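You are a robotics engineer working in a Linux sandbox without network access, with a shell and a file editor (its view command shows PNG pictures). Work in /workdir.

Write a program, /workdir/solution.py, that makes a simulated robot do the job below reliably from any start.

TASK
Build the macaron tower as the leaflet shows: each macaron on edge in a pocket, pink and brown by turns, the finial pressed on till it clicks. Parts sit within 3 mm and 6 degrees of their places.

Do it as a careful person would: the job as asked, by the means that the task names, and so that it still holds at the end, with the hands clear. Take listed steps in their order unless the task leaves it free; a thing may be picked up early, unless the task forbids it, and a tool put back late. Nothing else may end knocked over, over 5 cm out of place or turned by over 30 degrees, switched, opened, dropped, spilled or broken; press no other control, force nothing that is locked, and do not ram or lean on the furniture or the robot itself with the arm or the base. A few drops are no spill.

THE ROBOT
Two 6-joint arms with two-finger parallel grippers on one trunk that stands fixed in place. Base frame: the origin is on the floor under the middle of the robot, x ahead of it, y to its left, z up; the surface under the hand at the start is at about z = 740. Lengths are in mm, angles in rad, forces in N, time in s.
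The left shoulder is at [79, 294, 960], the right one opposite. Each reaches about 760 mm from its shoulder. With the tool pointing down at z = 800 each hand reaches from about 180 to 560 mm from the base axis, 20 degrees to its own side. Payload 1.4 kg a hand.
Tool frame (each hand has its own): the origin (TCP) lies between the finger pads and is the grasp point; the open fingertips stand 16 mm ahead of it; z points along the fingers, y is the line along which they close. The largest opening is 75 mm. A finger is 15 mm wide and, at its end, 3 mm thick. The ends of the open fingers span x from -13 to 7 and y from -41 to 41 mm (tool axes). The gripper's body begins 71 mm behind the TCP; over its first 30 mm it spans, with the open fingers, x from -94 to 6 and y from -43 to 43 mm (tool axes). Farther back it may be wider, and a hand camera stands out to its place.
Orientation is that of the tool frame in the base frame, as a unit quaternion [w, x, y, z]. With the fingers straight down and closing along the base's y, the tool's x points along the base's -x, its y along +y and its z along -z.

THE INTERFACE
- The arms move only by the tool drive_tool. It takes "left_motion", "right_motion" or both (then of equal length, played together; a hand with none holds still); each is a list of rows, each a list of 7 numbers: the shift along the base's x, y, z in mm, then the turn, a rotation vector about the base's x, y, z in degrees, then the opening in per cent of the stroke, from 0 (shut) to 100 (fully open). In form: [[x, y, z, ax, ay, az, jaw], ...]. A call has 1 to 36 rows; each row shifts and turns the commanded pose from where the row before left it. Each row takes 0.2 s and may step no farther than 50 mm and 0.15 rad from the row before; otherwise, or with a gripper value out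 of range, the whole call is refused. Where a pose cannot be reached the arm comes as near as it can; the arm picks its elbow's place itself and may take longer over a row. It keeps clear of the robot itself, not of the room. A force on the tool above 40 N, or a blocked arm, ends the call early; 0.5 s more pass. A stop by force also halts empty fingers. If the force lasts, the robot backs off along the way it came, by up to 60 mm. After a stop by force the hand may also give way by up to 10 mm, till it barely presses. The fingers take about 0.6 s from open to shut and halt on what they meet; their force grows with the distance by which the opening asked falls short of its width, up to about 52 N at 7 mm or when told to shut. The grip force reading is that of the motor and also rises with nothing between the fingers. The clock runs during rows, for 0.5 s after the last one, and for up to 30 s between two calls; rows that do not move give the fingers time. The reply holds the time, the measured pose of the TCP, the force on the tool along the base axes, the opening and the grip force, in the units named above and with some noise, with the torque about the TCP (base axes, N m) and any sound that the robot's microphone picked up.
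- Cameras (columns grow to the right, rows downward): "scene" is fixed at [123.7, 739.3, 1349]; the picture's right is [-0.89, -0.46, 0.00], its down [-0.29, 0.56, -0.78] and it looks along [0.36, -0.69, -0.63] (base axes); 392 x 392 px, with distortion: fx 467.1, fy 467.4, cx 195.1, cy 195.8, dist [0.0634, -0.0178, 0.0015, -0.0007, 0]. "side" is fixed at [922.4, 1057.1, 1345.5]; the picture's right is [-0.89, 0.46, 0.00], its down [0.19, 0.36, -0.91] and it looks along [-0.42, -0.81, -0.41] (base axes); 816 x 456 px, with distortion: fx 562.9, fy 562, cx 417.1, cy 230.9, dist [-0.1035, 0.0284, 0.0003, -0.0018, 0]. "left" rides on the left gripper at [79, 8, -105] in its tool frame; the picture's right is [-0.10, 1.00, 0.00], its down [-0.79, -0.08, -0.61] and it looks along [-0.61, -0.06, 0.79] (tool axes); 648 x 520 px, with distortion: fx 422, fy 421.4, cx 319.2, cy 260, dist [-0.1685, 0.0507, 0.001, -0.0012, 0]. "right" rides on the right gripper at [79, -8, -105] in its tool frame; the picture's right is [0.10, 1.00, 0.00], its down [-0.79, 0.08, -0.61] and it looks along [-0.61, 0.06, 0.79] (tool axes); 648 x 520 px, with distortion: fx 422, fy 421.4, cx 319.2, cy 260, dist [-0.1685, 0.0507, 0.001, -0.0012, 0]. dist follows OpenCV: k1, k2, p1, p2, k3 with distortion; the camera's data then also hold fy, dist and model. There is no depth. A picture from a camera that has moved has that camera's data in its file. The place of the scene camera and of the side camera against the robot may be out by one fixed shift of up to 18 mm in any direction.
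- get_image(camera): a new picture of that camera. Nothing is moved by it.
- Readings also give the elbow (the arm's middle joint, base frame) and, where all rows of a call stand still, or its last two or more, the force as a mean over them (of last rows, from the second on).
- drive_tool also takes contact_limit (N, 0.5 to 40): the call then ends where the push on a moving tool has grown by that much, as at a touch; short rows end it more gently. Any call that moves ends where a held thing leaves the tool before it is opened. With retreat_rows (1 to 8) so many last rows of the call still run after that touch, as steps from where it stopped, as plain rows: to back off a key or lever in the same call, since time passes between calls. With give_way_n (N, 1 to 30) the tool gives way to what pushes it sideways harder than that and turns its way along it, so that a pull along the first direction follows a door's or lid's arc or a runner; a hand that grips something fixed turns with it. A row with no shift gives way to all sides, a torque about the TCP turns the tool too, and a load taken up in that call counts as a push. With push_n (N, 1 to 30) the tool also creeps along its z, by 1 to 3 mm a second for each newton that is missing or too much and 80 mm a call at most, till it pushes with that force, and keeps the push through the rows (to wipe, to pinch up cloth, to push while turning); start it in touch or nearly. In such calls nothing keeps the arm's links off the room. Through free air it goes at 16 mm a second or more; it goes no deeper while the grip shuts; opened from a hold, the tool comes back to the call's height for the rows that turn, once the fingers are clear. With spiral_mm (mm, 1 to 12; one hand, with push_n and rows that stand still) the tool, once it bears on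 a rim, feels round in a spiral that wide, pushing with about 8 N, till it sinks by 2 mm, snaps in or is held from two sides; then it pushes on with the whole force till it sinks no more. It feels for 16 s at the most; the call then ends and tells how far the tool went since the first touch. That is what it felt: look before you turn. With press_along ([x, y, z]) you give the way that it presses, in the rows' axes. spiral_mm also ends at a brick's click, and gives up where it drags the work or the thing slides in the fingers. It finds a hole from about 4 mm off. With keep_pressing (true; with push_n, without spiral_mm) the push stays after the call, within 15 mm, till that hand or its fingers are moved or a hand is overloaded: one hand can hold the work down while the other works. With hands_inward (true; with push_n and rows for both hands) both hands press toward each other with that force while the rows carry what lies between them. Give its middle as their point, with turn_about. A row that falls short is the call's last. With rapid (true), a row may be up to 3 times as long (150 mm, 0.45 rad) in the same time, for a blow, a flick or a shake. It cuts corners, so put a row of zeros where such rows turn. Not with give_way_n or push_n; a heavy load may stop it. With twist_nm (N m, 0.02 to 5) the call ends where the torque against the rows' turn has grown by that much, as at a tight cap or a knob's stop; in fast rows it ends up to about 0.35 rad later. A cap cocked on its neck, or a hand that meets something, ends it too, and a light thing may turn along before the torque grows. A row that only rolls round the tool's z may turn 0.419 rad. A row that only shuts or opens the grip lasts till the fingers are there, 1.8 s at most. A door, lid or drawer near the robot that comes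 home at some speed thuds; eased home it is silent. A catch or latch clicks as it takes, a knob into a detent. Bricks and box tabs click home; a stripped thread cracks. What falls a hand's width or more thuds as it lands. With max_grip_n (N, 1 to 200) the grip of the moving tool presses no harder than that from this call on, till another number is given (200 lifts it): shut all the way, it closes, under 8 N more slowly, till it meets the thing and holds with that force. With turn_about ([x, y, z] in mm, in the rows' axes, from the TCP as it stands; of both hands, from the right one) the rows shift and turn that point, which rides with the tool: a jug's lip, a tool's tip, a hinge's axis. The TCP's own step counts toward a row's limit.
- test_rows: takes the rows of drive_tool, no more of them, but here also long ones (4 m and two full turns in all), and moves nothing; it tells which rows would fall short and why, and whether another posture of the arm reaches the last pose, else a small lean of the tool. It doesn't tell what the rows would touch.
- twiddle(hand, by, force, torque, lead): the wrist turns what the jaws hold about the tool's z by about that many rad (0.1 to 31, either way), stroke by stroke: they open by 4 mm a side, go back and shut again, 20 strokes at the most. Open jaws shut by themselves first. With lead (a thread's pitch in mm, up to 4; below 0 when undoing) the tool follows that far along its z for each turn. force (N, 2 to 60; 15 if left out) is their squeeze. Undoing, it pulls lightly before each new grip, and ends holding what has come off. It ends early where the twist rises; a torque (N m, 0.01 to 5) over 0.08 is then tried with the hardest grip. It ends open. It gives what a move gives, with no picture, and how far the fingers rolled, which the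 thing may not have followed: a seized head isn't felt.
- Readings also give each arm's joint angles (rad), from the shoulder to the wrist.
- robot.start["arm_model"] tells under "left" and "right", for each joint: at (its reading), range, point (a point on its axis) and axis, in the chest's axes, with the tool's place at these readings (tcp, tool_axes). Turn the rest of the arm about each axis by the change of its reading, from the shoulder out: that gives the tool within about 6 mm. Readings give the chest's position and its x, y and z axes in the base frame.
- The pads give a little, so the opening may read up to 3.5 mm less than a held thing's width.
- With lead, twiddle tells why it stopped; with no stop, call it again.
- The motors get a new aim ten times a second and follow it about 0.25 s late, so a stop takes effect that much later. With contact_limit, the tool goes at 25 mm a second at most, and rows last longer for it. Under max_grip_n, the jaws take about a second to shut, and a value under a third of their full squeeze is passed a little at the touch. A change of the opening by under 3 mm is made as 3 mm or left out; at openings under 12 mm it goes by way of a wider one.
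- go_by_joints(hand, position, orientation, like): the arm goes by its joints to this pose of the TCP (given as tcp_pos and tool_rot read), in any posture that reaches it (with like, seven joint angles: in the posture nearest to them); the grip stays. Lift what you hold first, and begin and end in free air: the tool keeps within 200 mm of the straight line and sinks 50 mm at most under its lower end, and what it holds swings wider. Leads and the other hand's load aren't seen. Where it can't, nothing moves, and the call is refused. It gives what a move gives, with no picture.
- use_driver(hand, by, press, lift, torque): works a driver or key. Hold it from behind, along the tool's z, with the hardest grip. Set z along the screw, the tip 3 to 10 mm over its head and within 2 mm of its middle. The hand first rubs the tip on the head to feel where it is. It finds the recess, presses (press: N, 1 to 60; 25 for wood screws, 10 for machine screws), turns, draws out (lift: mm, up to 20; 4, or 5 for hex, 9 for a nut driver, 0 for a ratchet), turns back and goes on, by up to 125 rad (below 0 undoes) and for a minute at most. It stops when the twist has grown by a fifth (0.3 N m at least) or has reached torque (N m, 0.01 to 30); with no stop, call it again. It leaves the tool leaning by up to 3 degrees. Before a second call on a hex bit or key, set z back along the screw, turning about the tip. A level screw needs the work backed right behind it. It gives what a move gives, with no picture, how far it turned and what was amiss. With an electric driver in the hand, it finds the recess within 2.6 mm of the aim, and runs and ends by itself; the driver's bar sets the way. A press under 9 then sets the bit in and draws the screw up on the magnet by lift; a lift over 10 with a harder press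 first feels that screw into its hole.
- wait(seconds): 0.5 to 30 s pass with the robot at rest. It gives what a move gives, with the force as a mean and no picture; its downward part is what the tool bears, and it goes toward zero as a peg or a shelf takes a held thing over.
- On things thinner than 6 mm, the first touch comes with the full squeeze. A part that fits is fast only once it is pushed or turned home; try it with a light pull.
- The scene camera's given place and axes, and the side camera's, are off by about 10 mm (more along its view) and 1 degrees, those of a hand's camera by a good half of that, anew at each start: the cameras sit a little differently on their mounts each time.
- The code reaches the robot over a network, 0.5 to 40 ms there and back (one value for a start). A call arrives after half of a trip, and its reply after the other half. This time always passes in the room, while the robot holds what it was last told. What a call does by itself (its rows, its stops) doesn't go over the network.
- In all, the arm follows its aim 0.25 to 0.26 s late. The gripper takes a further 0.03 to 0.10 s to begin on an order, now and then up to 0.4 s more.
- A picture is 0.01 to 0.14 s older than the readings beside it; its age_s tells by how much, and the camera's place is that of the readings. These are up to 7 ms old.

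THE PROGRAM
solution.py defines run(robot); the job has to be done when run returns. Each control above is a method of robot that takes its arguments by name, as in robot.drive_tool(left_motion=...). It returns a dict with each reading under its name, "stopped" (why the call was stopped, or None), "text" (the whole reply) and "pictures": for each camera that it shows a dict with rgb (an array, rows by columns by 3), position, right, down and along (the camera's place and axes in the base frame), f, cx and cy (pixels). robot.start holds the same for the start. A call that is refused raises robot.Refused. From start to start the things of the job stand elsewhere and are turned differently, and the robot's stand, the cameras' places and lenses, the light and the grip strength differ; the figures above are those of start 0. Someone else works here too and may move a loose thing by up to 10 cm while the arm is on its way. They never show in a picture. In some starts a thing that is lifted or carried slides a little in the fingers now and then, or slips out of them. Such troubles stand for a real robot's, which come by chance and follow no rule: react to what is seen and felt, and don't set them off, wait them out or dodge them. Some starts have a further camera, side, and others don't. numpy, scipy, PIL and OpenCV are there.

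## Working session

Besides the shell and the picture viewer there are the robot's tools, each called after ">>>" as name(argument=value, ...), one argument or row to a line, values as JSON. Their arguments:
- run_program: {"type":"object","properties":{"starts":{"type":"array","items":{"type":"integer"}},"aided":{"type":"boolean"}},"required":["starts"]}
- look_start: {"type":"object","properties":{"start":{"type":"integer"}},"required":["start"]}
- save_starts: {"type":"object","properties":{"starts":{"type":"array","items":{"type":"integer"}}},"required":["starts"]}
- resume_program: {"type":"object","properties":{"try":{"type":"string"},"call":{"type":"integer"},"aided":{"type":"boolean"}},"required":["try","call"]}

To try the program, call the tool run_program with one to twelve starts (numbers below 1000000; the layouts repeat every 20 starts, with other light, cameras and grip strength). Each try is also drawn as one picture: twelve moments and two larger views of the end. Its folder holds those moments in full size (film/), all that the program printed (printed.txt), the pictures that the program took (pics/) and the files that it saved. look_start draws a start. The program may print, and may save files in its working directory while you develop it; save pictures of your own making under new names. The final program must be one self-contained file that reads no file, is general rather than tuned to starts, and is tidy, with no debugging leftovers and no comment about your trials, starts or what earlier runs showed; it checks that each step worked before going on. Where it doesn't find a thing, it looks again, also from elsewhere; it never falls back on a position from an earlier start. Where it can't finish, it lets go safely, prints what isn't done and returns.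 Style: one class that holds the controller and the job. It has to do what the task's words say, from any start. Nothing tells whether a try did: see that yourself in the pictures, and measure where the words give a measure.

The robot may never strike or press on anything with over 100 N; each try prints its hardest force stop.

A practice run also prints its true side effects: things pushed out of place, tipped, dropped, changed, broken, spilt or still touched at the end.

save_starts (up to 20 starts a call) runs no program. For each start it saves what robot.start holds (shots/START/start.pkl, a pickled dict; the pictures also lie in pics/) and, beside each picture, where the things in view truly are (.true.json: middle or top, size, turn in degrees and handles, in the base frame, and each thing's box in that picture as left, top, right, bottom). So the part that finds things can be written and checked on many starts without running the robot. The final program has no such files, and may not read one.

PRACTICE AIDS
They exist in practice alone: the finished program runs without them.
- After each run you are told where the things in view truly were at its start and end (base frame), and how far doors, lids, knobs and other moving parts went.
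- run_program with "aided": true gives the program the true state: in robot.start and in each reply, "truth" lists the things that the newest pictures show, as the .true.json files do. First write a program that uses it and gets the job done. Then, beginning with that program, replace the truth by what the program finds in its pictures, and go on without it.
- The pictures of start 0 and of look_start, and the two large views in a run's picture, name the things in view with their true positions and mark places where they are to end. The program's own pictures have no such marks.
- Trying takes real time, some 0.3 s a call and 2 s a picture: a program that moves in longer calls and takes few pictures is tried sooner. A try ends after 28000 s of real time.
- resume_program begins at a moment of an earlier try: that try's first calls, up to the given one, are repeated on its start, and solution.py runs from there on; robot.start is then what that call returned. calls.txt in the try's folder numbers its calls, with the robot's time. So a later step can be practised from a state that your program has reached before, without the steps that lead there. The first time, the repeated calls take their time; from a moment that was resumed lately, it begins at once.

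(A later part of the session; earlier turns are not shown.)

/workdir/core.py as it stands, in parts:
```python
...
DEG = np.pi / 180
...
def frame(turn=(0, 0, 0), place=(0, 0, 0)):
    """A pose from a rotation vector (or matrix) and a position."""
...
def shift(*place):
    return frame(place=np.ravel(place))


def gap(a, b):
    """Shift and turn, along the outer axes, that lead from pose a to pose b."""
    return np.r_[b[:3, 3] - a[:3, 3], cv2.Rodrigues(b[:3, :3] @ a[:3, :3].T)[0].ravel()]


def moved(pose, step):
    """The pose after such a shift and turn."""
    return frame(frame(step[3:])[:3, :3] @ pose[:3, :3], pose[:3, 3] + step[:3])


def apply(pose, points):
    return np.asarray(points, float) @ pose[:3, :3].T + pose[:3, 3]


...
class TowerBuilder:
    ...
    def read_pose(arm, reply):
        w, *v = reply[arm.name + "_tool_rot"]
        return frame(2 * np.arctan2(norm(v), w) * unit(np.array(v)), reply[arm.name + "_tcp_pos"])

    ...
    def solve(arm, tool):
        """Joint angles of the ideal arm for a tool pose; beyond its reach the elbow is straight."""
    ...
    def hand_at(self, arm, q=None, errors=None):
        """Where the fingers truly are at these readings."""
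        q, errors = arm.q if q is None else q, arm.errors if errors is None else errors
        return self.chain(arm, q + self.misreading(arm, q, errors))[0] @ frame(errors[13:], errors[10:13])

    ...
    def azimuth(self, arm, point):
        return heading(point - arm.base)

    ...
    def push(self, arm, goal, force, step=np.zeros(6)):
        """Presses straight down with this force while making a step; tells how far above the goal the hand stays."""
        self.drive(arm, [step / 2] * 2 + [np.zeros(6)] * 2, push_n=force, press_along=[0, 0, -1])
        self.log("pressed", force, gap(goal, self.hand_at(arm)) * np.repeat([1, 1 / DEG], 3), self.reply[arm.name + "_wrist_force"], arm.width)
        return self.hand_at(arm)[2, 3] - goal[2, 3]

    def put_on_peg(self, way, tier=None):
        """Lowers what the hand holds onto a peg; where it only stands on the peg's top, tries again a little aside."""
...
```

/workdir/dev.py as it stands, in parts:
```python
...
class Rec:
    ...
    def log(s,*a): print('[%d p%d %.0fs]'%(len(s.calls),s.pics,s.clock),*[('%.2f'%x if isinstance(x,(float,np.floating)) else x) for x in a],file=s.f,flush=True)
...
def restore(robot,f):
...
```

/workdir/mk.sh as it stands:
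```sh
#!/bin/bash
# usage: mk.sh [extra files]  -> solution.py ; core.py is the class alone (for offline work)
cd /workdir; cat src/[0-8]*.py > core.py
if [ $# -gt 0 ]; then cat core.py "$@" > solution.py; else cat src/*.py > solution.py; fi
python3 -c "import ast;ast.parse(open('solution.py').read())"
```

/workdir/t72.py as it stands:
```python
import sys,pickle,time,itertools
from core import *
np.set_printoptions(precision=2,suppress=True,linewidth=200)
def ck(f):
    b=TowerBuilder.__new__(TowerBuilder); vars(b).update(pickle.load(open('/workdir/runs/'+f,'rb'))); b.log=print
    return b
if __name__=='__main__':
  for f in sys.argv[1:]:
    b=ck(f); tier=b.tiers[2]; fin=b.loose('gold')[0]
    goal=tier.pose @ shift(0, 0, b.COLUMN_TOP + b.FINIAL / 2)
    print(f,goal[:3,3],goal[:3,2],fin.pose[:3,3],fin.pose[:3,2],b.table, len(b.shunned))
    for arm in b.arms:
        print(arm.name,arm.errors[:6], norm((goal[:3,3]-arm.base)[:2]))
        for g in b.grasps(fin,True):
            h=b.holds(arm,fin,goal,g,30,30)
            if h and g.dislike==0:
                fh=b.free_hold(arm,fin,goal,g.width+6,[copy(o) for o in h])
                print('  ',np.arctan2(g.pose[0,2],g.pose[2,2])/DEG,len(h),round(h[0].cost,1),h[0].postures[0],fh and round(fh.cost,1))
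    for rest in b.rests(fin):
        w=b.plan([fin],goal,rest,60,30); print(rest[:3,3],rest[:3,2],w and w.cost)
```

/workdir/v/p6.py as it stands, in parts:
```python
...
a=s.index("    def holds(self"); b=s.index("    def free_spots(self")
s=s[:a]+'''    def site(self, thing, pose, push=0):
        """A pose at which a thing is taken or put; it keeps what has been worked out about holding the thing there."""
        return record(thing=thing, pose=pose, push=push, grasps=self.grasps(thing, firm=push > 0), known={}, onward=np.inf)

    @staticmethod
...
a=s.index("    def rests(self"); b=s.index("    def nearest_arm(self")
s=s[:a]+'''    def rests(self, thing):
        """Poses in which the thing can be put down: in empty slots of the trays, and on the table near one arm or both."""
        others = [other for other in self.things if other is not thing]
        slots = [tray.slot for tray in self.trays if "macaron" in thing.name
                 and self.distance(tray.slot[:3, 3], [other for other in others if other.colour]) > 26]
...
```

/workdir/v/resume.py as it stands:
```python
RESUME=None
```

```bash
cd /workdir && cat > t75.py <<'E'
import re,glob,numpy as np
from t72 import *
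b=ck('034_start60/ck_small_'+glob.glob('runs/034_start60/ck_small_*')[0].split('_')[-1])
rows=[]
for f in sorted(glob.glob('runs/03[0134]*/log.txt')):
    L=open(f).read().split('\n'); cur=None
    for l in L:
        if ' WAY ' in l:
            cur=None
            if 'finial' in l:
                arrs=[np.array([float(x) for x in a.split()]) for a in re.findall(r'\[([^\]]*)\]',l.split('WAY')[1])]
                arm=b.left if 'left' in l else b.right
                t=l.split('WAY')[1].split(']')[1].split()
                leans=[]
                for q in arrs[1:3]:
                    h=b.hand_at(arm,q,np.zeros(16)); leans.append(int(np.arccos(-h[2,2])/DEG))
                cur=dict(run=f.split('/')[1],arm=arm.name[0],cost=float(t[0]),w=float(t[1]),leans=leans,side=round((arrs[2][4]-np.pi/2)/DEG),el=arrs[2][2],z=arrs[0][2],ev=[]); rows.append(cur)
        elif cur is not None:
            if 'pressed' in l:
                v=[float(x) for x in re.findall(r'-?\d+\.?\d*',l.split('pressed')[1])]
                if v[0]>1: cur['ev'].append('%d'%v[0])
            elif 'snap' in l: cur['ev'].append('SNAP')
            elif 'TROUBLE' in l and 'no hand' not in l: cur['ev'].append('T:'+l.split('TROUBLE')[1][-28:])
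print('PRESS')
for r in sorted([r for r in rows if '7' in r['ev']],key=lambda r:r['leans'][1]): print(r['run'],r['arm'],r['cost'],r['leans'],r['side'],r['el'],*r['ev'])
print('OTHER big')
for r in sorted([r for r in rows if '7' not in r['ev'] and (max(r['leans'])>30 or r['ev'])],key=lambda r:r['cost']): print(r['run'],r['arm'],r['cost'],r['w'],r['leans'],r['side'],r['el'],*r['ev'])
E
python3 t75.py
```

```text
PRESS
030_start30 r 1.55 [0, 0] 0 1.39 7 SNAP 15
034_start70 r 1.65 [2, 0] 0 1.41 7 SNAP 15
031_start51 l 2.21 [1, 1] 0 1.38 7 7 15 SNAP 30
031_start53 r 1.21 [0, 1] -1 1.49 7 7 7 7 7 7 7 7 15 30 30 30 SNAP
031_start56 l 1.18 [1, 1] 0 1.38 7 SNAP 15
034_start71 l 1.66 [2, 1] -1 1.3 7 15 SNAP 30
030_start32 l 2.88 [0, 2] -2 1.56 7 SNAP 15
031_start48 l 1.72 [1, 2] -2 1.53 7 15 SNAP 30
034_start65 r 2.24 [5, 2] 1 1.39 7 7 SNAP 15
034_start68 l 1.7 [1, 2] -1 1.49 7 SNAP 15
031_start58 r 1.36 [2, 3] -2 1.44 7 SNAP 15
031_start54 r 1.06 [3, 4] 1 1.32 7 15 SNAP 30
033_start11 l 1.87 [5, 8] 1 1.17 7 15 SNAP 30
030_start27 r 4.85 [13, 13] -1 1.06 7 15 SNAP 30
031_start47 r 4.92 [15, 13] 1 1.11 7 15 SNAP 30
034_start67 r 5.08 [13, 13] -1 1.05 7 15 SNAP 30
034_start64 r 4.5 [14, 14] -2 1.21 7 SNAP 15
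030_start26 r 5.3 [14, 15] -1 1.0 7 15 SNAP 30
033_start7 r 5.15 [15, 15] 2 1.16 7 15 SNAP 30
034_start61 r 5.43 [15, 15] 1 1.29 7 SNAP 15
034_start66 r 5.05 [14, 15] 2 1.03 7 7 7 7 SNAP 15
034_start60 l 4.01 [17, 16] -1 1.27 7 15 SNAP 30
034_start69 r 5.27 [15, 17] 1 1.03 7 SNAP 15
030_start37 l 8.42 [20, 20] -1 1.2 7 15 30 30 30 T: the finial didn't click
030_start37 l 9.8 [21, 21] -2 1.21 7 15 30 30 30 T: the finial didn't click
030_start37 l 10.7 [23, 21] -1 1.21 7 7 15 30 30 30 SNAP
034_start66 r 8.4 [22, 22] 1 1.29 7 7 7 15 30 30 30 T: the finial didn't click
031_start59 r 9.54 [22, 23] -2 1.23 7 SNAP 15
OTHER big
033_start11 r 2.12 23.5 [13, 10] -11 0.98 T:m was stopped: injected drop
034_start62 r 3.17 23.5 [4, 2] 2 1.03 T:pose is now the measured one
034_start60 r 3.76 40.69 [3, 3] 3 1.56 T:he finial isn't where it was
030_start32 r 7.13 23.5 [27, 42] -41 1.25
031_start42 r 7.78 23.5 [28, 31] 31 1.91
034_start60 l 7.8 23.5 [33, 32] -2 1.92
030_start30 r 9.59 23.5 [39, 44] -45 1.6
034_start70 r 9.96 23.5 [40, 45] -45 1.23
031_start53 r 11.23 23.5 [45, 46] -46 1.61
034_start65 r 11.24 23.5 [39, 43] -43 1.57
033_start11 l 11.34 23.5 [44, 45] -34 1.39
030_start37 r 11.39 23.5 [39, 45] -45 1.56
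034_start68 l 11.5 23.5 [42, 47] -46 1.57
031_start48 l 11.54 23.5 [43, 47] -46 1.5
031_start51 l 11.54 23.5 [46, 45] -40 1.6
033_start7 r 11.62 23.5 [43, 45] -44 1.53
030_start27 r 11.64 23.5 [44, 45] -45 1.35
034_start61 r 11.71 23.5 [43, 43] -43 1.29
034_start67 r 11.87 23.5 [44, 45] 45 1.28
034_start71 l 11.87 23.5 [46, 45] -34 1.38
031_start47 r 11.95 23.5 [44, 44] -45 1.3
030_start26 r 12.09 23.5 [45, 46] -46 1.3
034_start64 r 12.12 23.5 [43, 46] -46 1.35
033_start7 r 12.15 23.5 [45, 44] -45 1.29 T:m was stopped: injected drop
030_start39 r 12.31 23.5 [46, 47] -47 1.39
031_start59 r 12.66 23.5 [46, 47] -45 1.38
031_start54 r 13.02 23.5 [37, 55] 42 2.3
031_start56 r 13.11 23.5 [51, 43] -44 1.34
034_start66 r 13.3 23.5 [37, 37] 1 2.32
034_start66 r 13.37 23.5 [52, 36] 34 1.43
034_start69 r 13.78 23.5 [54, 37] 33 1.29
031_start58 r 13.79 23.5 [36, 55] 29 2.38
034_start60 r 14.67 23.5 [42, 43] -42 0.81
034_start68 r 19.67 40.69 [48, 48] -3 1.23
031_start48 r 19.73 40.69 [48, 48] -2 1.21
033_start11 r 20.56 23.5 [41, 48] -48 0.75
```

```bash
cd /workdir && for r in 030_start37 034_start66 031_start59 034_start69 034_start60 034_start67; do echo == $r; grep -h "pressed\|snap\|WAY.*finial\|held finial\|click" runs/$r/log.txt | awk '/WAY.*finial/{f=1} f' | sed 's/  */ /g' | grep -v "pressed 7.* 1[0-9]\.[0-9]* [-0-9. ]*\] \[" | cut -c1-150 | tail -$( [ $r = 030_start37 ] && echo 30 || ([ $r = 034_start66 ] && echo 26 || echo 7) ); done
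```

```text
== 030_start37
[551 p125 1028s] held finial 35 0.90 [ 0.05 -0. -0.05 -0.07 0.09 0.23] 22.70
[556 p125 1033s] pressed 7 [ 1.14 -0.55 2.26 -0.28 -0.35 -0.01] [5.5, -4.5, 7.5] 22.70
[557 p125 1034s] pressed 15.00 [ 2.93 -2.34 -0.11 -0.98 -1.21 -0.2 ] [-4.2, 2.1, 10.8] 22.70
[558 p125 1036s] pressed 30 [ 0.86 -1.43 -6.89 -0.85 -1.14 -0.19] [-3.5, 2.7, 26.7] 22.70
[559 p125 1037s] pressed 30 [ 2. -0.84 -9.13 -0.6 -0.73 -0.16] [-2.7, 2.4, 30.1] 22.70
[560 p125 1038s] pressed 30 [ 2.31 -2.64 -9.33 -0.6 -0.87 -0.4 ] [-6.5, 4.6, 28.2] 22.70
[561 p125 1040s] pressed 1 [ 1.07 -1.85 0.89 0.41 0.5 -0.3 ] [-6.1, 4.1, 2.9] 22.70
[561 p125 1040s] TROUBLE the finial didn't click
[569 p125 1053s] WAY left finial [289.71 1.74 765.3 ] 9.80 23.50 [ 0.89 0.54 2.07 0.2 1.4 -0.36] [ 0.64 0.56 1.21 1. 1.54 -0.02] False False
[579 p127 1076s] held finial 38 1.00 [ 0.47 -0.22 -0.77 -0.06 -0.67 -0.04] 22.80
[582 p128 1079s] held finial 40 1.00 [ 0.16 0.07 -0.27 0.04 -0.16 -0.3 ] 22.80
[587 p128 1084s] pressed 7 [ 1.78 -1.13 2.22 -0.45 -0.55 0.06] [4.8, -4.0, 9.4] 22.80
[588 p128 1086s] pressed 15.00 [ 4.44 -2.6 0.87 -1.28 -1.59 0.1 ] [-0.6, -1.1, 14.0] 22.80
[589 p128 1087s] pressed 30 [ 3.25 -2.22 -5.76 -0.89 -1.12 0.14] [-3.4, 2.8, 24.8] 22.80
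[590 p128 1088s] pressed 30 [ 2.86 -2.93 -8.17 -0.82 -0.91 0.12] [-4.2, 3.7, 28.0] 22.80
[591 p128 1089s] pressed 30 [ 3.42 -2.4 -8.55 -0.95 -1.22 0.25] [-6.1, 3.1, 27.5] 22.80
[592 p128 1091s] pressed 1 [ 1.08 -0.42 1.26 0.19 0.34 0.12] [-5.9, 3.7, 4.6] 22.80
[592 p128 1091s] TROUBLE the finial didn't click
[600 p128 1104s] WAY left finial [290.07 2.64 766.03] 10.70 23.50 [ 0.85 0.58 1.98 0.4 1.2 -1.03] [ 0.64 0.56 1.21 1. 1.55 -0. ] False False
[610 p130 1128s] held finial 34 1.00 [-0.83 -0.1 -1.35 0.08 -1.23 -0.08] 22.40
[613 p131 1130s] held finial 29 0.88 [ 0.7 0.02 -0.89 -0.01 -1.75 -0.21] 22.30
[619 p131 1137s] pressed 1 [ 0.21 -0.57 13.45 0.06 -0.43 0.05] [-8.2, 6.3, -3.1] 22.30
[622 p132 1138s] held finial 31 0.94 [-0.29 0.03 0.33 -0.07 1.04 -0.22] 22.30
[627 p132 1144s] pressed 7 [ 0.32 -0.59 2.37 -0.35 -0.51 0.04] [6.3, -3.4, 7.0] 22.30
[628 p132 1145s] pressed 15.00 [ 4.08 -3.34 -0.18 -1.23 -1.78 -0.01] [1.7, -0.2, 15.9] 22.30
[629 p132 1147s] pressed 30 [ 2.33 -1.23 -6.18 -1.03 -1.48 0.13] [-1.9, 2.2, 26.4] 22.30
[630 p132 1148s] pressed 30 [ 2.77 -1.65 -9.21 -0.77 -1.09 0.01] [-1.2, 1.7, 30.4] 22.30
[631 p132 1149s] pressed 30 [ 2.61 -2.89 -9.13 -0.58 -0.92 -0.09] [-3.7, 3.0, 30.6] 22.30
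[632 p132 1151s] TEXT ['heard: snap']
[632 p132 1151s] pressed 1 [ 1.44 -1.57 0.1 0.39 0.22 -0.08] [-6.0, 4.9, 2.7] 22.30
== 034_start66
[556 p120 1039s] pressed 1 [ 2.58 2.15 13.16 0.83 -1.15 0.18] [-2.3, -2.4, -0.5] 22.50
[559 p121 1041s] held finial 37 0.97 [ 0.3 -0.02 -0.4 -0.05 -0.88 0.21] 22.50
[565 p121 1048s] pressed 1 [ 1.84 1.62 12.02 0.2 0.06 -0.22] [-8.0, -5.8, -3.2] 22.50
[568 p122 1050s] held finial 37 1.00 [ 0.01 0.02 -0.02 -0.06 -0.05 -0.06] 22.50
[573 p122 1055s] pressed 7 [ 2.11 3.02 1.86 0.25 -0.5 0.35] [5.0, 3.7, 8.5] 22.50
[574 p122 1057s] pressed 15.00 [ 1.15 1.37 -0.58 0.56 -0.99 0.13] [-6.2, -4.1, 10.8] 22.50
[575 p122 1058s] pressed 30 [ 0.13 -0.76 -7.93 0.29 -0.46 0.11] [-4.5, -1.4, 27.7] 22.50
[576 p122 1059s] pressed 30 [ 0.5 -0.38 -9.05 0.46 -0.64 0.11] [-3.0, -1.2, 30.3] 22.50
[577 p122 1060s] pressed 30 [ 2.01 0.95 -9.54 0.29 -0.47 0.11] [-7.2, -4.5, 29.1] 22.50
[578 p122 1062s] pressed 1 [ 3.86 1.68 1.32 -0.14 0.13 0.18] [-6.7, -4.9, 2.9] 22.50
[578 p122 1062s] TROUBLE the finial didn't click
[586 p122 1081s] WAY right finial [ 407.52 -504.17 764.9 ] 0.56 23.50 [-0.46 0.81 1.51 0.83 1.56 -0.98] [-0.46 0.83 1.49 0.82 1.55 -0.78] False False
[595 p124 1108s] held finial 44 0.96 [-0.54 -0.19 -2.15 -0.23 -1.16 -0.12] 23.00
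[602 p125 1116s] WAY right finial [ 410.14 -498.84 763.02] 5.05 23.50 [-0.52 0.71 1.73 0.57 1.36 -1.05] [0.62 0.66 1.03 1.19 1.6 0.18] False False
[612 p127 1137s] held finial 40 1.00 [ 0.49 -0.1 -1.04 -0.02 -1.12 -0.12] 22.70
[615 p128 1140s] held finial 37 0.90 [-0.27 0.03 0.33 0.05 0.93 -0.04] 22.70
[621 p128 1148s] pressed 1 [ 1.58 2.1 12.7 0.85 -0.98 0.29] [-7.8, -5.1, -3.7] 22.50
[624 p129 1150s] held finial 40 1.00 [-0.77 0.07 0.77 0.12 2.03 -0.27] 22.50
[630 p129 1157s] pressed 1 [ 1.2 3.66 11.4 0.77 -0.1 0.15] [-4.2, -2.2, 4.9] 22.70
[633 p130 1159s] held finial 37 0.97 [-0.4 0. 0.51 -0.01 1.08 0.15] 22.50
[639 p130 1167s] pressed 1 [ 2.29 0.79 14. 0.13 -0.18 0.24] [-8.4, -6.2, -4.0] 22.50
[642 p131 1169s] held finial 39 1.00 [ 0.41 0. -0.54 0.09 -0.78 0.22] 22.50
[647 p131 1176s] pressed 7 [-0.66 -0.51 2.12 -0.49 0.23 -0.48] [5.1, 2.6, 10.7] 22.50
[648 p131 1177s] TEXT ['heard: snap']
[648 p131 1177s] pressed 15.00 [-0.57 -1.67 0.06 -0.01 -0.48 -0.35] [-3.9, -2.9, 10.4] 22.50
[649 p131 1178s] pressed 1 [ 0.45 -1.25 1.17 -0.03 -0.37 -0.35] [-8.1, -6.1, 3.4] 22.50
== 031_start59
[481 p108 852s] WAY right finial [ 572.59 -156.14 757.2 ] 9.54 23.50 [ 0.27 1.03 1.18 0.54 1.5 -0.14] [ 0.62 0.54 1.23 0.96 1.53 -0.01] False False
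[491 p110 878s] held finial 49 1.00 [ 0.69 0.03 -1.42 0.22 -0.17 -0.16] 22.60
[494 p111 880s] held finial 45 0.97 [ 0.25 0.01 -0.37 0.29 -0.46 0.09] 22.60
[499 p111 885s] pressed 7 [ 1.03 1.03 2.26 0.18 -0.43 -0.19] [4.9, 4.4, 5.4] 22.60
[500 p111 887s] TEXT ['heard: snap']
[500 p111 887s] pressed 15.00 [-1.15 -0.32 -1.44 0.64 -0.77 -0.13] [-1.2, 0.9, 16.7] 22.60
[501 p111 888s] pressed 1 [-0.72 0.2 0.35 0.68 -0.52 -0.09] [-7.5, -4.6, -1.2] 22.60
== 034_start69
[526 p120 974s] WAY right finial [ 431.69 -452.78 760.29] 5.27 23.50 [-0.37 0.7 1.76 0.51 1.37 -0.99] [0.71 0.66 1.03 1.15 1.59 0.07] False False
[536 p122 996s] held finial 37 1.00 [-0.06 -0. -1.61 -0.26 -0.96 0.42] 22.80
[539 p123 998s] held finial 35 1.00 [ 0.27 -0.07 -0.38 0.05 -0.2 0.15] 22.80
[544 p123 1004s] pressed 7 [ 1.14 -0.19 3.13 0.08 -0.67 -0.06] [6.9, 4.9, 7.5] 22.80
[545 p123 1005s] TEXT ['heard: snap']
[545 p123 1005s] pressed 15.00 [-0.2 -0.28 0.21 0.42 -0.57 -0.13] [2.5, 1.1, 15.8] 22.80
[546 p123 1006s] pressed 1 [ 0.42 -0.16 1.75 0.22 -0.28 -0.13] [-7.7, -8.6, -1.5] 22.80
== 034_start60
[534 p122 984s] held finial 36 1.00 [-0.9 -0.18 -1.2 -0.3 -1.1 0.06] 22.50
[537 p123 986s] held finial 35 1.00 [ 0.01 0.04 -0.07 0.19 0.24 -0.13] 22.50
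[542 p123 992s] pressed 7 [-0.12 0.57 1.68 -0.22 0.02 0.34] [4.9, -4.2, 5.7] 22.50
[543 p123 993s] pressed 15.00 [-0.53 -0.1 -0.49 -0.52 -0.26 0.2 ] [1.9, -1.4, 17.2] 22.50
[544 p123 994s] TEXT ['heard: snap']
[544 p123 994s] pressed 30 [-2.24 1.31 -5.59 -0.13 -0.14 0.21] [-1.9, 2.1, 26.4] 22.50
[545 p123 996s] pressed 1 [ 0.43 -1.62 0.22 0.02 -0.08 0.11] [-6.8, 5.7, 0.1] 22.50
== 034_start67
[601 p134 1168s] held finial 35 1.00 [-0.61 0.01 -1.95 0.21 -0.3 -0.23] 23.00
[604 p135 1170s] held finial 35 1.00 [ 0.12 -0. -0.14 0.02 -0.21 -0.06] 23.00
[609 p135 1176s] pressed 7 [-0.63 -0.71 2.71 -0.1 0.02 -0.11] [5.1, 5.0, 8.9] 23.00
[610 p135 1177s] pressed 15.00 [ 0.41 0.9 1.17 0.53 -0.59 -0.02] [2.5, 0.9, 14.8] 23.00
[611 p135 1178s] TEXT ['heard: snap']
[611 p135 1178s] pressed 30 [-2.11 -2.68 -4.35 0.05 -0.04 -0.1 ] [-2.2, -1.3, 27.5] 23.00
[612 p135 1179s] pressed 1 [ 0.38 0.17 1.41 0. 0.06 -0.09] [-7.5, -6.6, 1.0] 23.00
```

```bash
cd /workdir && ls runs/034_start66/ck_overf* runs/030_start37/ck_overf* runs/031_start53/ck_overf*; cat > e11.py <<'E'
def run(robot):
    R,b=restore(robot,RESUME[0])
    try:
        way,tier=b.way,b.tiers[2]; arm=way.arm
        goal=b.put_on_peg(way,tier)
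        for force,back in PLAN:
            if not b.clicked:
                b.push(arm,goal,force,gap(b.hand_at(arm),shift(-back*goal[:3,2]*[1,1,0])@goal)*[0.7,0.7,0,0.7,0.7,0])
        b.push(arm,goal,1)
        print(b.clicked, open('log.txt').read()[-1300:])
    except Exception: print(traceback.format_exc())
E
echo "RESUME=('034_start66/$(cd runs/034_start66; ls ck_overf* | head -1)',0,0); PLAN=[(15,0),(30,10),(30,20),(30,30)]" > v/resume.py; cat v/resume.py; ./mk.sh dev.py v/resume.py e11.py
```

```text
runs/030_start37/ck_overf_550.pkl
runs/030_start37/ck_overf_581.pkl
runs/030_start37/ck_overf_612.pkl
runs/031_start53/ck_overf_614.pkl
runs/034_start66/ck_overf_549.pkl
runs/034_start66/ck_overf_614.pkl
RESUME=('034_start66/ck_overf_549.pkl',0,0); PLAN=[(15,0),(30,10),(30,20),(30,30)]
```

>>> resume_program(
  try="034_start66",
  call=549,
)

```text
start 66: the program ran to its end; ended at 1049 s after 17 calls; force stops 0; side effects: mac finial is still touched; picture: runs/035_start66/film.png
truly, at the start (base frame, mm): large tier middle [566.0, -49.0, 785.0], turned -87.0 degrees; pink macaron middle [355.0, 124.0, 765.0], turned -89.0 degrees; brown macaron middle [411.0, 125.0, 765.0], turned -89.0 degrees; pink macaron middle [354.0, 190.0, 765.0], turned -89.0 degrees; brown macaron middle [410.0, 191.0, 765.0], turned -89.0 degrees; pink macaron middle [353.0, 256.0, 765.0], turned -89.0 degrees; brown macaron middle [409.0, 257.0, 765.0], turned -89.0 degrees; pink macaron middle [351.0, 322.0, 765.0], turned -89.0 degrees; brown macaron middle [407.0, 323.0, 765.0], turned -89.0 degrees; medium tier middle [565.0, 217.0, 774.0], turned 102.0 degrees; green macaron middle [448.0, -379.0, 765.0], turned -79.0 degrees; green macaron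 middle [435.0, -314.0, 765.0], turned -79.0 degrees; green macaron middle [423.0, -249.0, 765.0], turned -79.0 degrees; green macaron middle [393.0, -390.0, 765.0], turned -79.0 degrees; green macaron middle [380.0, -325.0, 765.0], turned -79.0 degrees; green macaron middle [368.0, -260.0, 765.0], turned -79.0 degrees
truly, at the end (base frame, mm): large tier middle [428.0, -35.0, 785.0], turned -89.0 degrees; pink macaron middle [351.0, -39.0, 787.0], turned -89.0 degrees; brown macaron middle [372.0, 18.0, 787.0], turned -134.0 degrees; pink macaron middle [503.0, -35.0, 787.0], turned -89.0 degrees; brown macaron middle [482.0, -90.0, 787.0], turned -134.0 degrees; pink macaron middle [430.0, -112.0, 787.0], turned 1.0 degrees; brown macaron middle [373.0, -89.0, 787.0], turned -44.0 degrees; pink macaron middle [428.0, 42.0, 787.0], turned 1.0 degrees; brown macaron middle [478.0, 21.0, 787.0], turned -44.0 degrees; medium tier middle [428.0, -35.0, 852.0], turned 61.0 degrees; green macaron middle [378.0, -62.0, 843.0], turned 120.0 degrees; green macaron middle [378.0, -10.0, 843.0], turned 61.0 degrees; green macaron middle [475.0, -5.0, 843.0], turned -59.0 degrees; green macaron middle [427.0, -91.0, 843.0], turned 1.0 degrees; green macaron middle [476.0, -65.0, 843.0], turned 61.0 degrees; green macaron middle [426.0, 21.0, 843.0], turned 1.0 degrees
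True [1 p1 0s] refit small tier 85 1.00 [ 0.84  0.53  0.59  0.14 -0.22  0.1 ]
[1 p1 0s] held finial 39 1.00 [-0.35  0.02  0.45 -0.05  1.04 -0.05] 22.50
[6 p1 1038s] pressed 7 [ 3.31  2.54 12.59  1.16 -1.13  0.02] [5.4, 4.2, 8.7] 22.50
[7 p1 1039s] pressed 1 [ 2.85  1.77 13.13  0.92 -0.71 -0.01] [-7.2, -4.7, -3.3] 22.50
[10 p2 1041s] refit small tier 77 0.88 [-1.99 -0.4  -0.44 -0.6   0.28 -0.83]
[10 p2 1041s] held finial 39 1.00 [ 0.14  0.01 -0.17 -0.12 -0.48  0.07] 22.50
[15 p2 1047s] pressed 7 [ 3.03  1.84  1.38  0.54 -0.27 -0.22] [4.3, 3.7, 9.9] 22.50
[16 p2 1048s] TEXT ['heard: snap']
[16 p2 1048s] pressed 15 [-1.47  0.57 -0.7   0.27 -0.24 -0.14] [-1.1, -1.1, 15.6] 22.50
[17 p2 1049s] pressed 1 [-0.94  0.81  0.92  0.1  -0.04 -0.18] [1.6, 1.9, 5.4] 22.50
```

```bash
cd /workdir && cat > e11.py <<'E'
def run(robot):
    R,b=restore(robot,RESUME[0])
    try:
        way,tier=b.way,b.tiers[2]; arm=way.arm
        arm.q=b.solve(arm,b.read_pose(arm,robot.start))
        goal=moved(b.hand_at(arm),-np.array(GAP)*np.repeat([1,DEG],3))
        for force,back in PLAN:
            if not b.clicked:
                b.push(arm,goal,force,gap(b.hand_at(arm),shift(-back*goal[:3,2]*[1,1,0])@goal)*[0.7,0.7,0,0.7,0.7,0])
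        b.push(arm,goal,1)
        print(b.clicked, robot.start['right_wrist_force'], open('log.txt').read()[-1300:])
    except Exception: print(traceback.format_exc())
E
echo "RESUME=('034_start66/ck_overf_549.pkl',0,0); GAP=[0.13,-0.76,-7.93,0.29,-0.46,0.11]; PLAN=[(30,10),(30,20),(30,30),(30,-15)]" > v/resume.py; ./mk.sh dev.py v/resume.py e11.py
```

```text
(no output)
```

>>> resume_program(
  try="034_start66",
  call=575,
)

```text
start 66: the program ran to its end; ended at 1064 s after 5 calls; force stops 0; side effects: mac finial is still touched; picture: runs/036_start66/film.png
truly, at the start (base frame, mm): large tier middle [566.0, -49.0, 785.0], turned -87.0 degrees; pink macaron middle [355.0, 124.0, 765.0], turned -89.0 degrees; brown macaron middle [411.0, 125.0, 765.0], turned -89.0 degrees; pink macaron middle [354.0, 190.0, 765.0], turned -89.0 degrees; brown macaron middle [410.0, 191.0, 765.0], turned -89.0 degrees; pink macaron middle [353.0, 256.0, 765.0], turned -89.0 degrees; brown macaron middle [409.0, 257.0, 765.0], turned -89.0 degrees; pink macaron middle [351.0, 322.0, 765.0], turned -89.0 degrees; brown macaron middle [407.0, 323.0, 765.0], turned -89.0 degrees; medium tier middle [565.0, 217.0, 774.0], turned 102.0 degrees; green macaron middle [448.0, -379.0, 765.0], turned -79.0 degrees; green macaron middle [435.0, -314.0, 765.0], turned -79.0 degrees; green macaron middle [423.0, -249.0, 765.0], turned -79.0 degrees; green macaron middle [393.0, -390.0, 765.0], turned -79.0 degrees; green macaron middle [380.0, -325.0, 765.0], turned -79.0 degrees; green macaron middle [368.0, -260.0, 765.0], turned -79.0 degrees
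truly, at the end (base frame, mm): large tier middle [428.0, -35.0, 785.0], turned -89.0 degrees; pink macaron middle [352.0, -39.0, 787.0], turned -89.0 degrees; brown macaron middle [372.0, 18.0, 787.0], turned -134.0 degrees; pink macaron middle [503.0, -35.0, 787.0], turned -89.0 degrees; brown macaron middle [482.0, -90.0, 787.0], turned -134.0 degrees; pink macaron middle [428.0, 42.0, 787.0], turned 1.0 degrees; brown macaron middle [478.0, 21.0, 787.0], turned -44.0 degrees; medium tier middle [428.0, -35.0, 852.0], turned 61.0 degrees; green macaron middle [379.0, -10.0, 844.0], turned 60.0 degrees; green macaron middle [477.0, -8.0, 842.0], turned -59.0 degrees; green macaron middle [431.0, -91.0, 843.0], turned 1.0 degrees; green macaron middle [477.0, -65.0, 842.0], turned 60.0 degrees; green macaron middle [426.0, 21.0, 843.0], turned 1.0 degrees; small tier middle [431.0, -34.0, 909.0], turned 122.0 degrees; yellow macaron middle [430.0, -74.0, 901.0], turned 3.0 degrees; yellow macaron middle [396.0, -18.0, 902.0], turned 61.0 degrees
True [-3.8, -2.3, 26.2] [1 p0 1059s] pressed 30 [-0.02 -0.4  -9.27  0.64 -0.84  0.16] [-6.1, -3.8, 27.1] 22.50
[2 p0 1060s] pressed 30 [-0.96 -1.14 -9.81  0.93 -1.36  0.07] [-5.2, -4.4, 29.1] 22.50
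[3 p0 1062s] pressed 30 [ -1.98  -0.17 -10.02   1.03  -1.46   0.33] [-2.1, -0.6, 31.3] 22.50
[4 p0 1063s] TEXT ['heard: snap']
[4 p0 1063s] pressed 30 [  1.74   0.77 -10.9    0.03  -0.05   0.19] [-5.9, -4.2, 28.8] 22.50
[5 p0 1064s] pressed 1 [ 3.29  1.8  -0.44 -0.3   0.68  0.18] [-5.7, -3.7, 3.8] 22.40
```

```bash
cd /workdir && cat > e11.py <<'E'
def run(robot):
    R,b=restore(robot,RESUME[0])
    try:
        way,tier=b.way,b.tiers[2]; arm=way.arm
        arm.q=b.solve(arm,b.read_pose(arm,robot.start))
        goal=moved(b.hand_at(arm),-np.array(GAP)*np.repeat([1,DEG],3))
        for force,far,turn in PLAN:
            if not b.clicked:
                aside=apply(frame((b.azimuth(arm,goal[:3,3])+turn*np.pi/2)*Z),far*X)
                b.push(arm,goal,force,gap(b.hand_at(arm),shift(aside)@goal)*[0.7,0.7,0,0.7,0.7,0])
        b.push(arm,goal,1,gap(b.hand_at(arm),goal)*[0.7,0.7,0,0.7,0.7,0])
        print(b.clicked, robot.start[arm.name+'_wrist_force'], open('log.txt').read()[-1300:])
    except Exception: print(traceback.format_exc())
E
echo "RESUME=('030_start37/ck_overf_550.pkl',0,0); GAP=[0.86,-1.43,-6.89,-0.85,-1.14,-0.19]; PLAN=[(30,6,0),(30,6,2),(30,6,1),(30,6,3),(30,10,0),(30,10,2)]" > v/resume.py; ./mk.sh dev.py v/resume.py e11.py
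```

```text
(no output)
```

>>> resume_program(
  try="030_start37",
  call=558,
)

```text
start 37: the program ran to its end; ended at 1045 s after 7 calls; force stops 0; side effects: mac finial is still touched; picture: runs/037_start37/film.png
truly, at the start (base frame, mm): large tier middle [493.0, 31.0, 785.0], turned -91.0 degrees; pink macaron middle [285.0, 156.0, 765.0], turned -87.0 degrees; brown macaron middle [341.0, 159.0, 765.0], turned -87.0 degrees; pink macaron middle [282.0, 222.0, 765.0], turned -87.0 degrees; brown macaron middle [338.0, 225.0, 765.0], turned -87.0 degrees; pink macaron middle [279.0, 288.0, 765.0], turned -87.0 degrees; brown macaron middle [335.0, 291.0, 765.0], turned -87.0 degrees; pink macaron middle [276.0, 354.0, 765.0], turned -87.0 degrees; brown macaron middle [332.0, 357.0, 765.0], turned -87.0 degrees; medium tier middle [510.0, 301.0, 774.0], turned 94.0 degrees; green macaron middle [320.0, -275.0, 765.0], turned -89.0 degrees; green macaron middle [319.0, -209.0, 765.0], turned -89.0 degrees; green macaron middle [318.0, -143.0, 765.0], turned -89.0 degrees; green macaron middle [264.0, -276.0, 765.0], turned -89.0 degrees; green macaron middle [263.0, -210.0, 765.0], turned -89.0 degrees; green macaron middle [262.0, -144.0, 765.0], turned -89.0 degrees
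truly, at the end (base frame, mm): large tier middle [426.0, 20.0, 785.0], turned -92.0 degrees; pink macaron middle [421.0, -56.0, 787.0], turned -2.0 degrees; brown macaron middle [477.0, -36.0, 787.0], turned -138.0 degrees; pink macaron middle [428.0, 96.0, 787.0], turned -2.0 degrees; brown macaron middle [480.0, 73.0, 787.0], turned -47.0 degrees; pink macaron middle [350.0, 24.0, 787.0], turned -92.0 degrees; brown macaron middle [375.0, 77.0, 787.0], turned 44.0 degrees; pink macaron middle [503.0, 16.0, 787.0], turned -93.0 degrees; brown macaron middle [371.0, -33.0, 787.0], turned 132.0 degrees; medium tier middle [426.0, 21.0, 852.0], turned 28.0 degrees; green macaron middle [450.0, -29.0, 843.0], turned -152.0 degrees; green macaron middle [370.0, 21.0, 843.0], turned -92.0 degrees; green macaron middle [454.0, 70.0, 843.0], turned -32.0 degrees; green macaron middle [394.0, -27.0, 843.0], turned 148.0 degrees; green macaron middle [401.0, 71.0, 843.0], turned -152.0 degrees; green macaron middle [481.0, 16.0, 843.0], turned 88.0 degrees
True [-3.2, 2.8, 25.1] [1 p0 1037s] pressed 30 [ 3.88 -3.28 -9.06 -0.27 -0.48 -0.25] [-2.8, 2.3, 30.9] 22.70
[2 p0 1038s] pressed 30 [ 3.91 -3.16 -9.28 -1.1  -1.66 -0.31] [-3.8, 2.1, 29.1] 22.70
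[3 p0 1040s] pressed 30 [ 6.15 -1.44 -9.43 -1.31 -1.1  -0.16] [-3.7, 0.9, 31.1] 22.70
[4 p0 1041s] pressed 30 [ 3.57 -5.51 -9.71 -0.97 -1.37 -0.59] [-1.3, 1.1, 29.9] 22.70
[5 p0 1042s] pressed 30 [  7.1   -5.46 -10.09  -0.28  -0.61  -0.39] [-5.7, 4.9, 30.1] 22.70
[6 p0 1044s] pressed 30 [  2.49  -2.46 -10.27  -1.09  -1.69  -0.46] [-3.9, 3.2, 27.8] 22.70
[7 p0 1045s] TEXT ['heard: snap']
[7 p0 1045s] pressed 1 [ 0.23  0.96 -0.8   0.57  0.57 -0.4 ] [-2.7, 1.6, 6.0] 22.70
```

```bash
cd /workdir && cat > e11.py <<'E'
def run(robot):
    R,b=restore(robot,RESUME[0])
    try:
        way,tier=b.way,b.tiers[2]; arm=way.arm
        arm.q=b.solve(arm,b.read_pose(arm,robot.start))
        goal=moved(b.hand_at(arm),-np.array(GAP)*np.repeat([1,DEG],3))
        for far,turn in PLAN:
          for force in (1,15,30):
            if not b.clicked:
                aside=apply(frame((b.azimuth(arm,goal[:3,3])+turn*np.pi/2)*Z),far*X)*(force>1)
                b.push(arm,goal,force,gap(b.hand_at(arm),shift(aside)@goal)*[0.7,0.7,0,0.7,0.7,0])
        b.push(arm,goal,1,gap(b.hand_at(arm),goal)*[0.7,0.7,0,0.7,0.7,0])
        print(b.clicked, robot.start[arm.name+'_wrist_force'], open('log.txt').read()[-1500:])
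    except Exception: print(traceback.format_exc())
E
echo "RESUME=('030_start37/ck_overf_550.pkl',0,0); GAP=[0.86,-1.43,-6.89,-0.85,-1.14,-0.19]; PLAN=[(5,2),(5,0),(9,2),(5,1),(5,3)]" > v/resume.py; ./mk.sh dev.py v/resume.py e11.py
```

```text
(no output)
```

>>> resume_program(
  try="030_start37",
  call=558,
)

```text
start 37: the program ran to its end; ended at 1040 s after 3 calls; force stops 0; side effects: mac finial is still touched; picture: runs/038_start37/film.png
truly, at the start (base frame, mm): large tier middle [493.0, 31.0, 785.0], turned -91.0 degrees; pink macaron middle [285.0, 156.0, 765.0], turned -87.0 degrees; brown macaron middle [341.0, 159.0, 765.0], turned -87.0 degrees; pink macaron middle [282.0, 222.0, 765.0], turned -87.0 degrees; brown macaron middle [338.0, 225.0, 765.0], turned -87.0 degrees; pink macaron middle [279.0, 288.0, 765.0], turned -87.0 degrees; brown macaron middle [335.0, 291.0, 765.0], turned -87.0 degrees; pink macaron middle [276.0, 354.0, 765.0], turned -87.0 degrees; brown macaron middle [332.0, 357.0, 765.0], turned -87.0 degrees; medium tier middle [510.0, 301.0, 774.0], turned 94.0 degrees; green macaron middle [320.0, -275.0, 765.0], turned -89.0 degrees; green macaron middle [319.0, -209.0, 765.0], turned -89.0 degrees; green macaron middle [318.0, -143.0, 765.0], turned -89.0 degrees; green macaron middle [264.0, -276.0, 765.0], turned -89.0 degrees; green macaron middle [263.0, -210.0, 765.0], turned -89.0 degrees; green macaron middle [262.0, -144.0, 765.0], turned -89.0 degrees
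truly, at the end (base frame, mm): large tier middle [426.0, 20.0, 785.0], turned -92.0 degrees; pink macaron middle [421.0, -56.0, 787.0], turned -2.0 degrees; pink macaron middle [428.0, 96.0, 787.0], turned -2.0 degrees; brown macaron middle [480.0, 73.0, 787.0], turned -47.0 degrees; pink macaron middle [350.0, 24.0, 787.0], turned -92.0 degrees; brown macaron middle [375.0, 77.0, 787.0], turned 44.0 degrees; pink macaron middle [503.0, 16.0, 787.0], turned -93.0 degrees; brown macaron middle [371.0, -33.0, 787.0], turned 132.0 degrees; medium tier middle [426.0, 20.0, 852.0], turned 27.0 degrees; green macaron middle [449.0, -29.0, 843.0], turned -153.0 degrees; green macaron middle [370.0, 21.0, 843.0], turned -93.0 degrees; green macaron middle [455.0, 69.0, 843.0], turned -33.0 degrees; green macaron middle [393.0, -26.0, 843.0], turned 147.0 degrees; green macaron middle [400.0, 71.0, 843.0], turned -153.0 degrees; green macaron middle [481.0, 20.0, 843.0], turned 87.0 degrees; small tier middle [427.0, 20.0, 908.0], turned -33.0 degrees
True [-3.2, 2.8, 25.1] [1 p0 1037s] pressed 1 [ 1.3  -1.    1.62  0.04  0.14 -0.24] [-3.5, 2.9, 3.4] 22.70
[2 p0 1038s] TEXT ['heard: snap']
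[2 p0 1038s] pressed 15 [-1.64  1.47 -1.52 -0.35 -0.35 -0.28] [1.4, -0.7, 15.8] 22.70
[3 p0 1040s] pressed 1 [-0.5  -0.33  0.32  0.23  0.31 -0.35] [-7.0, 4.4, 0.0] 22.70
```

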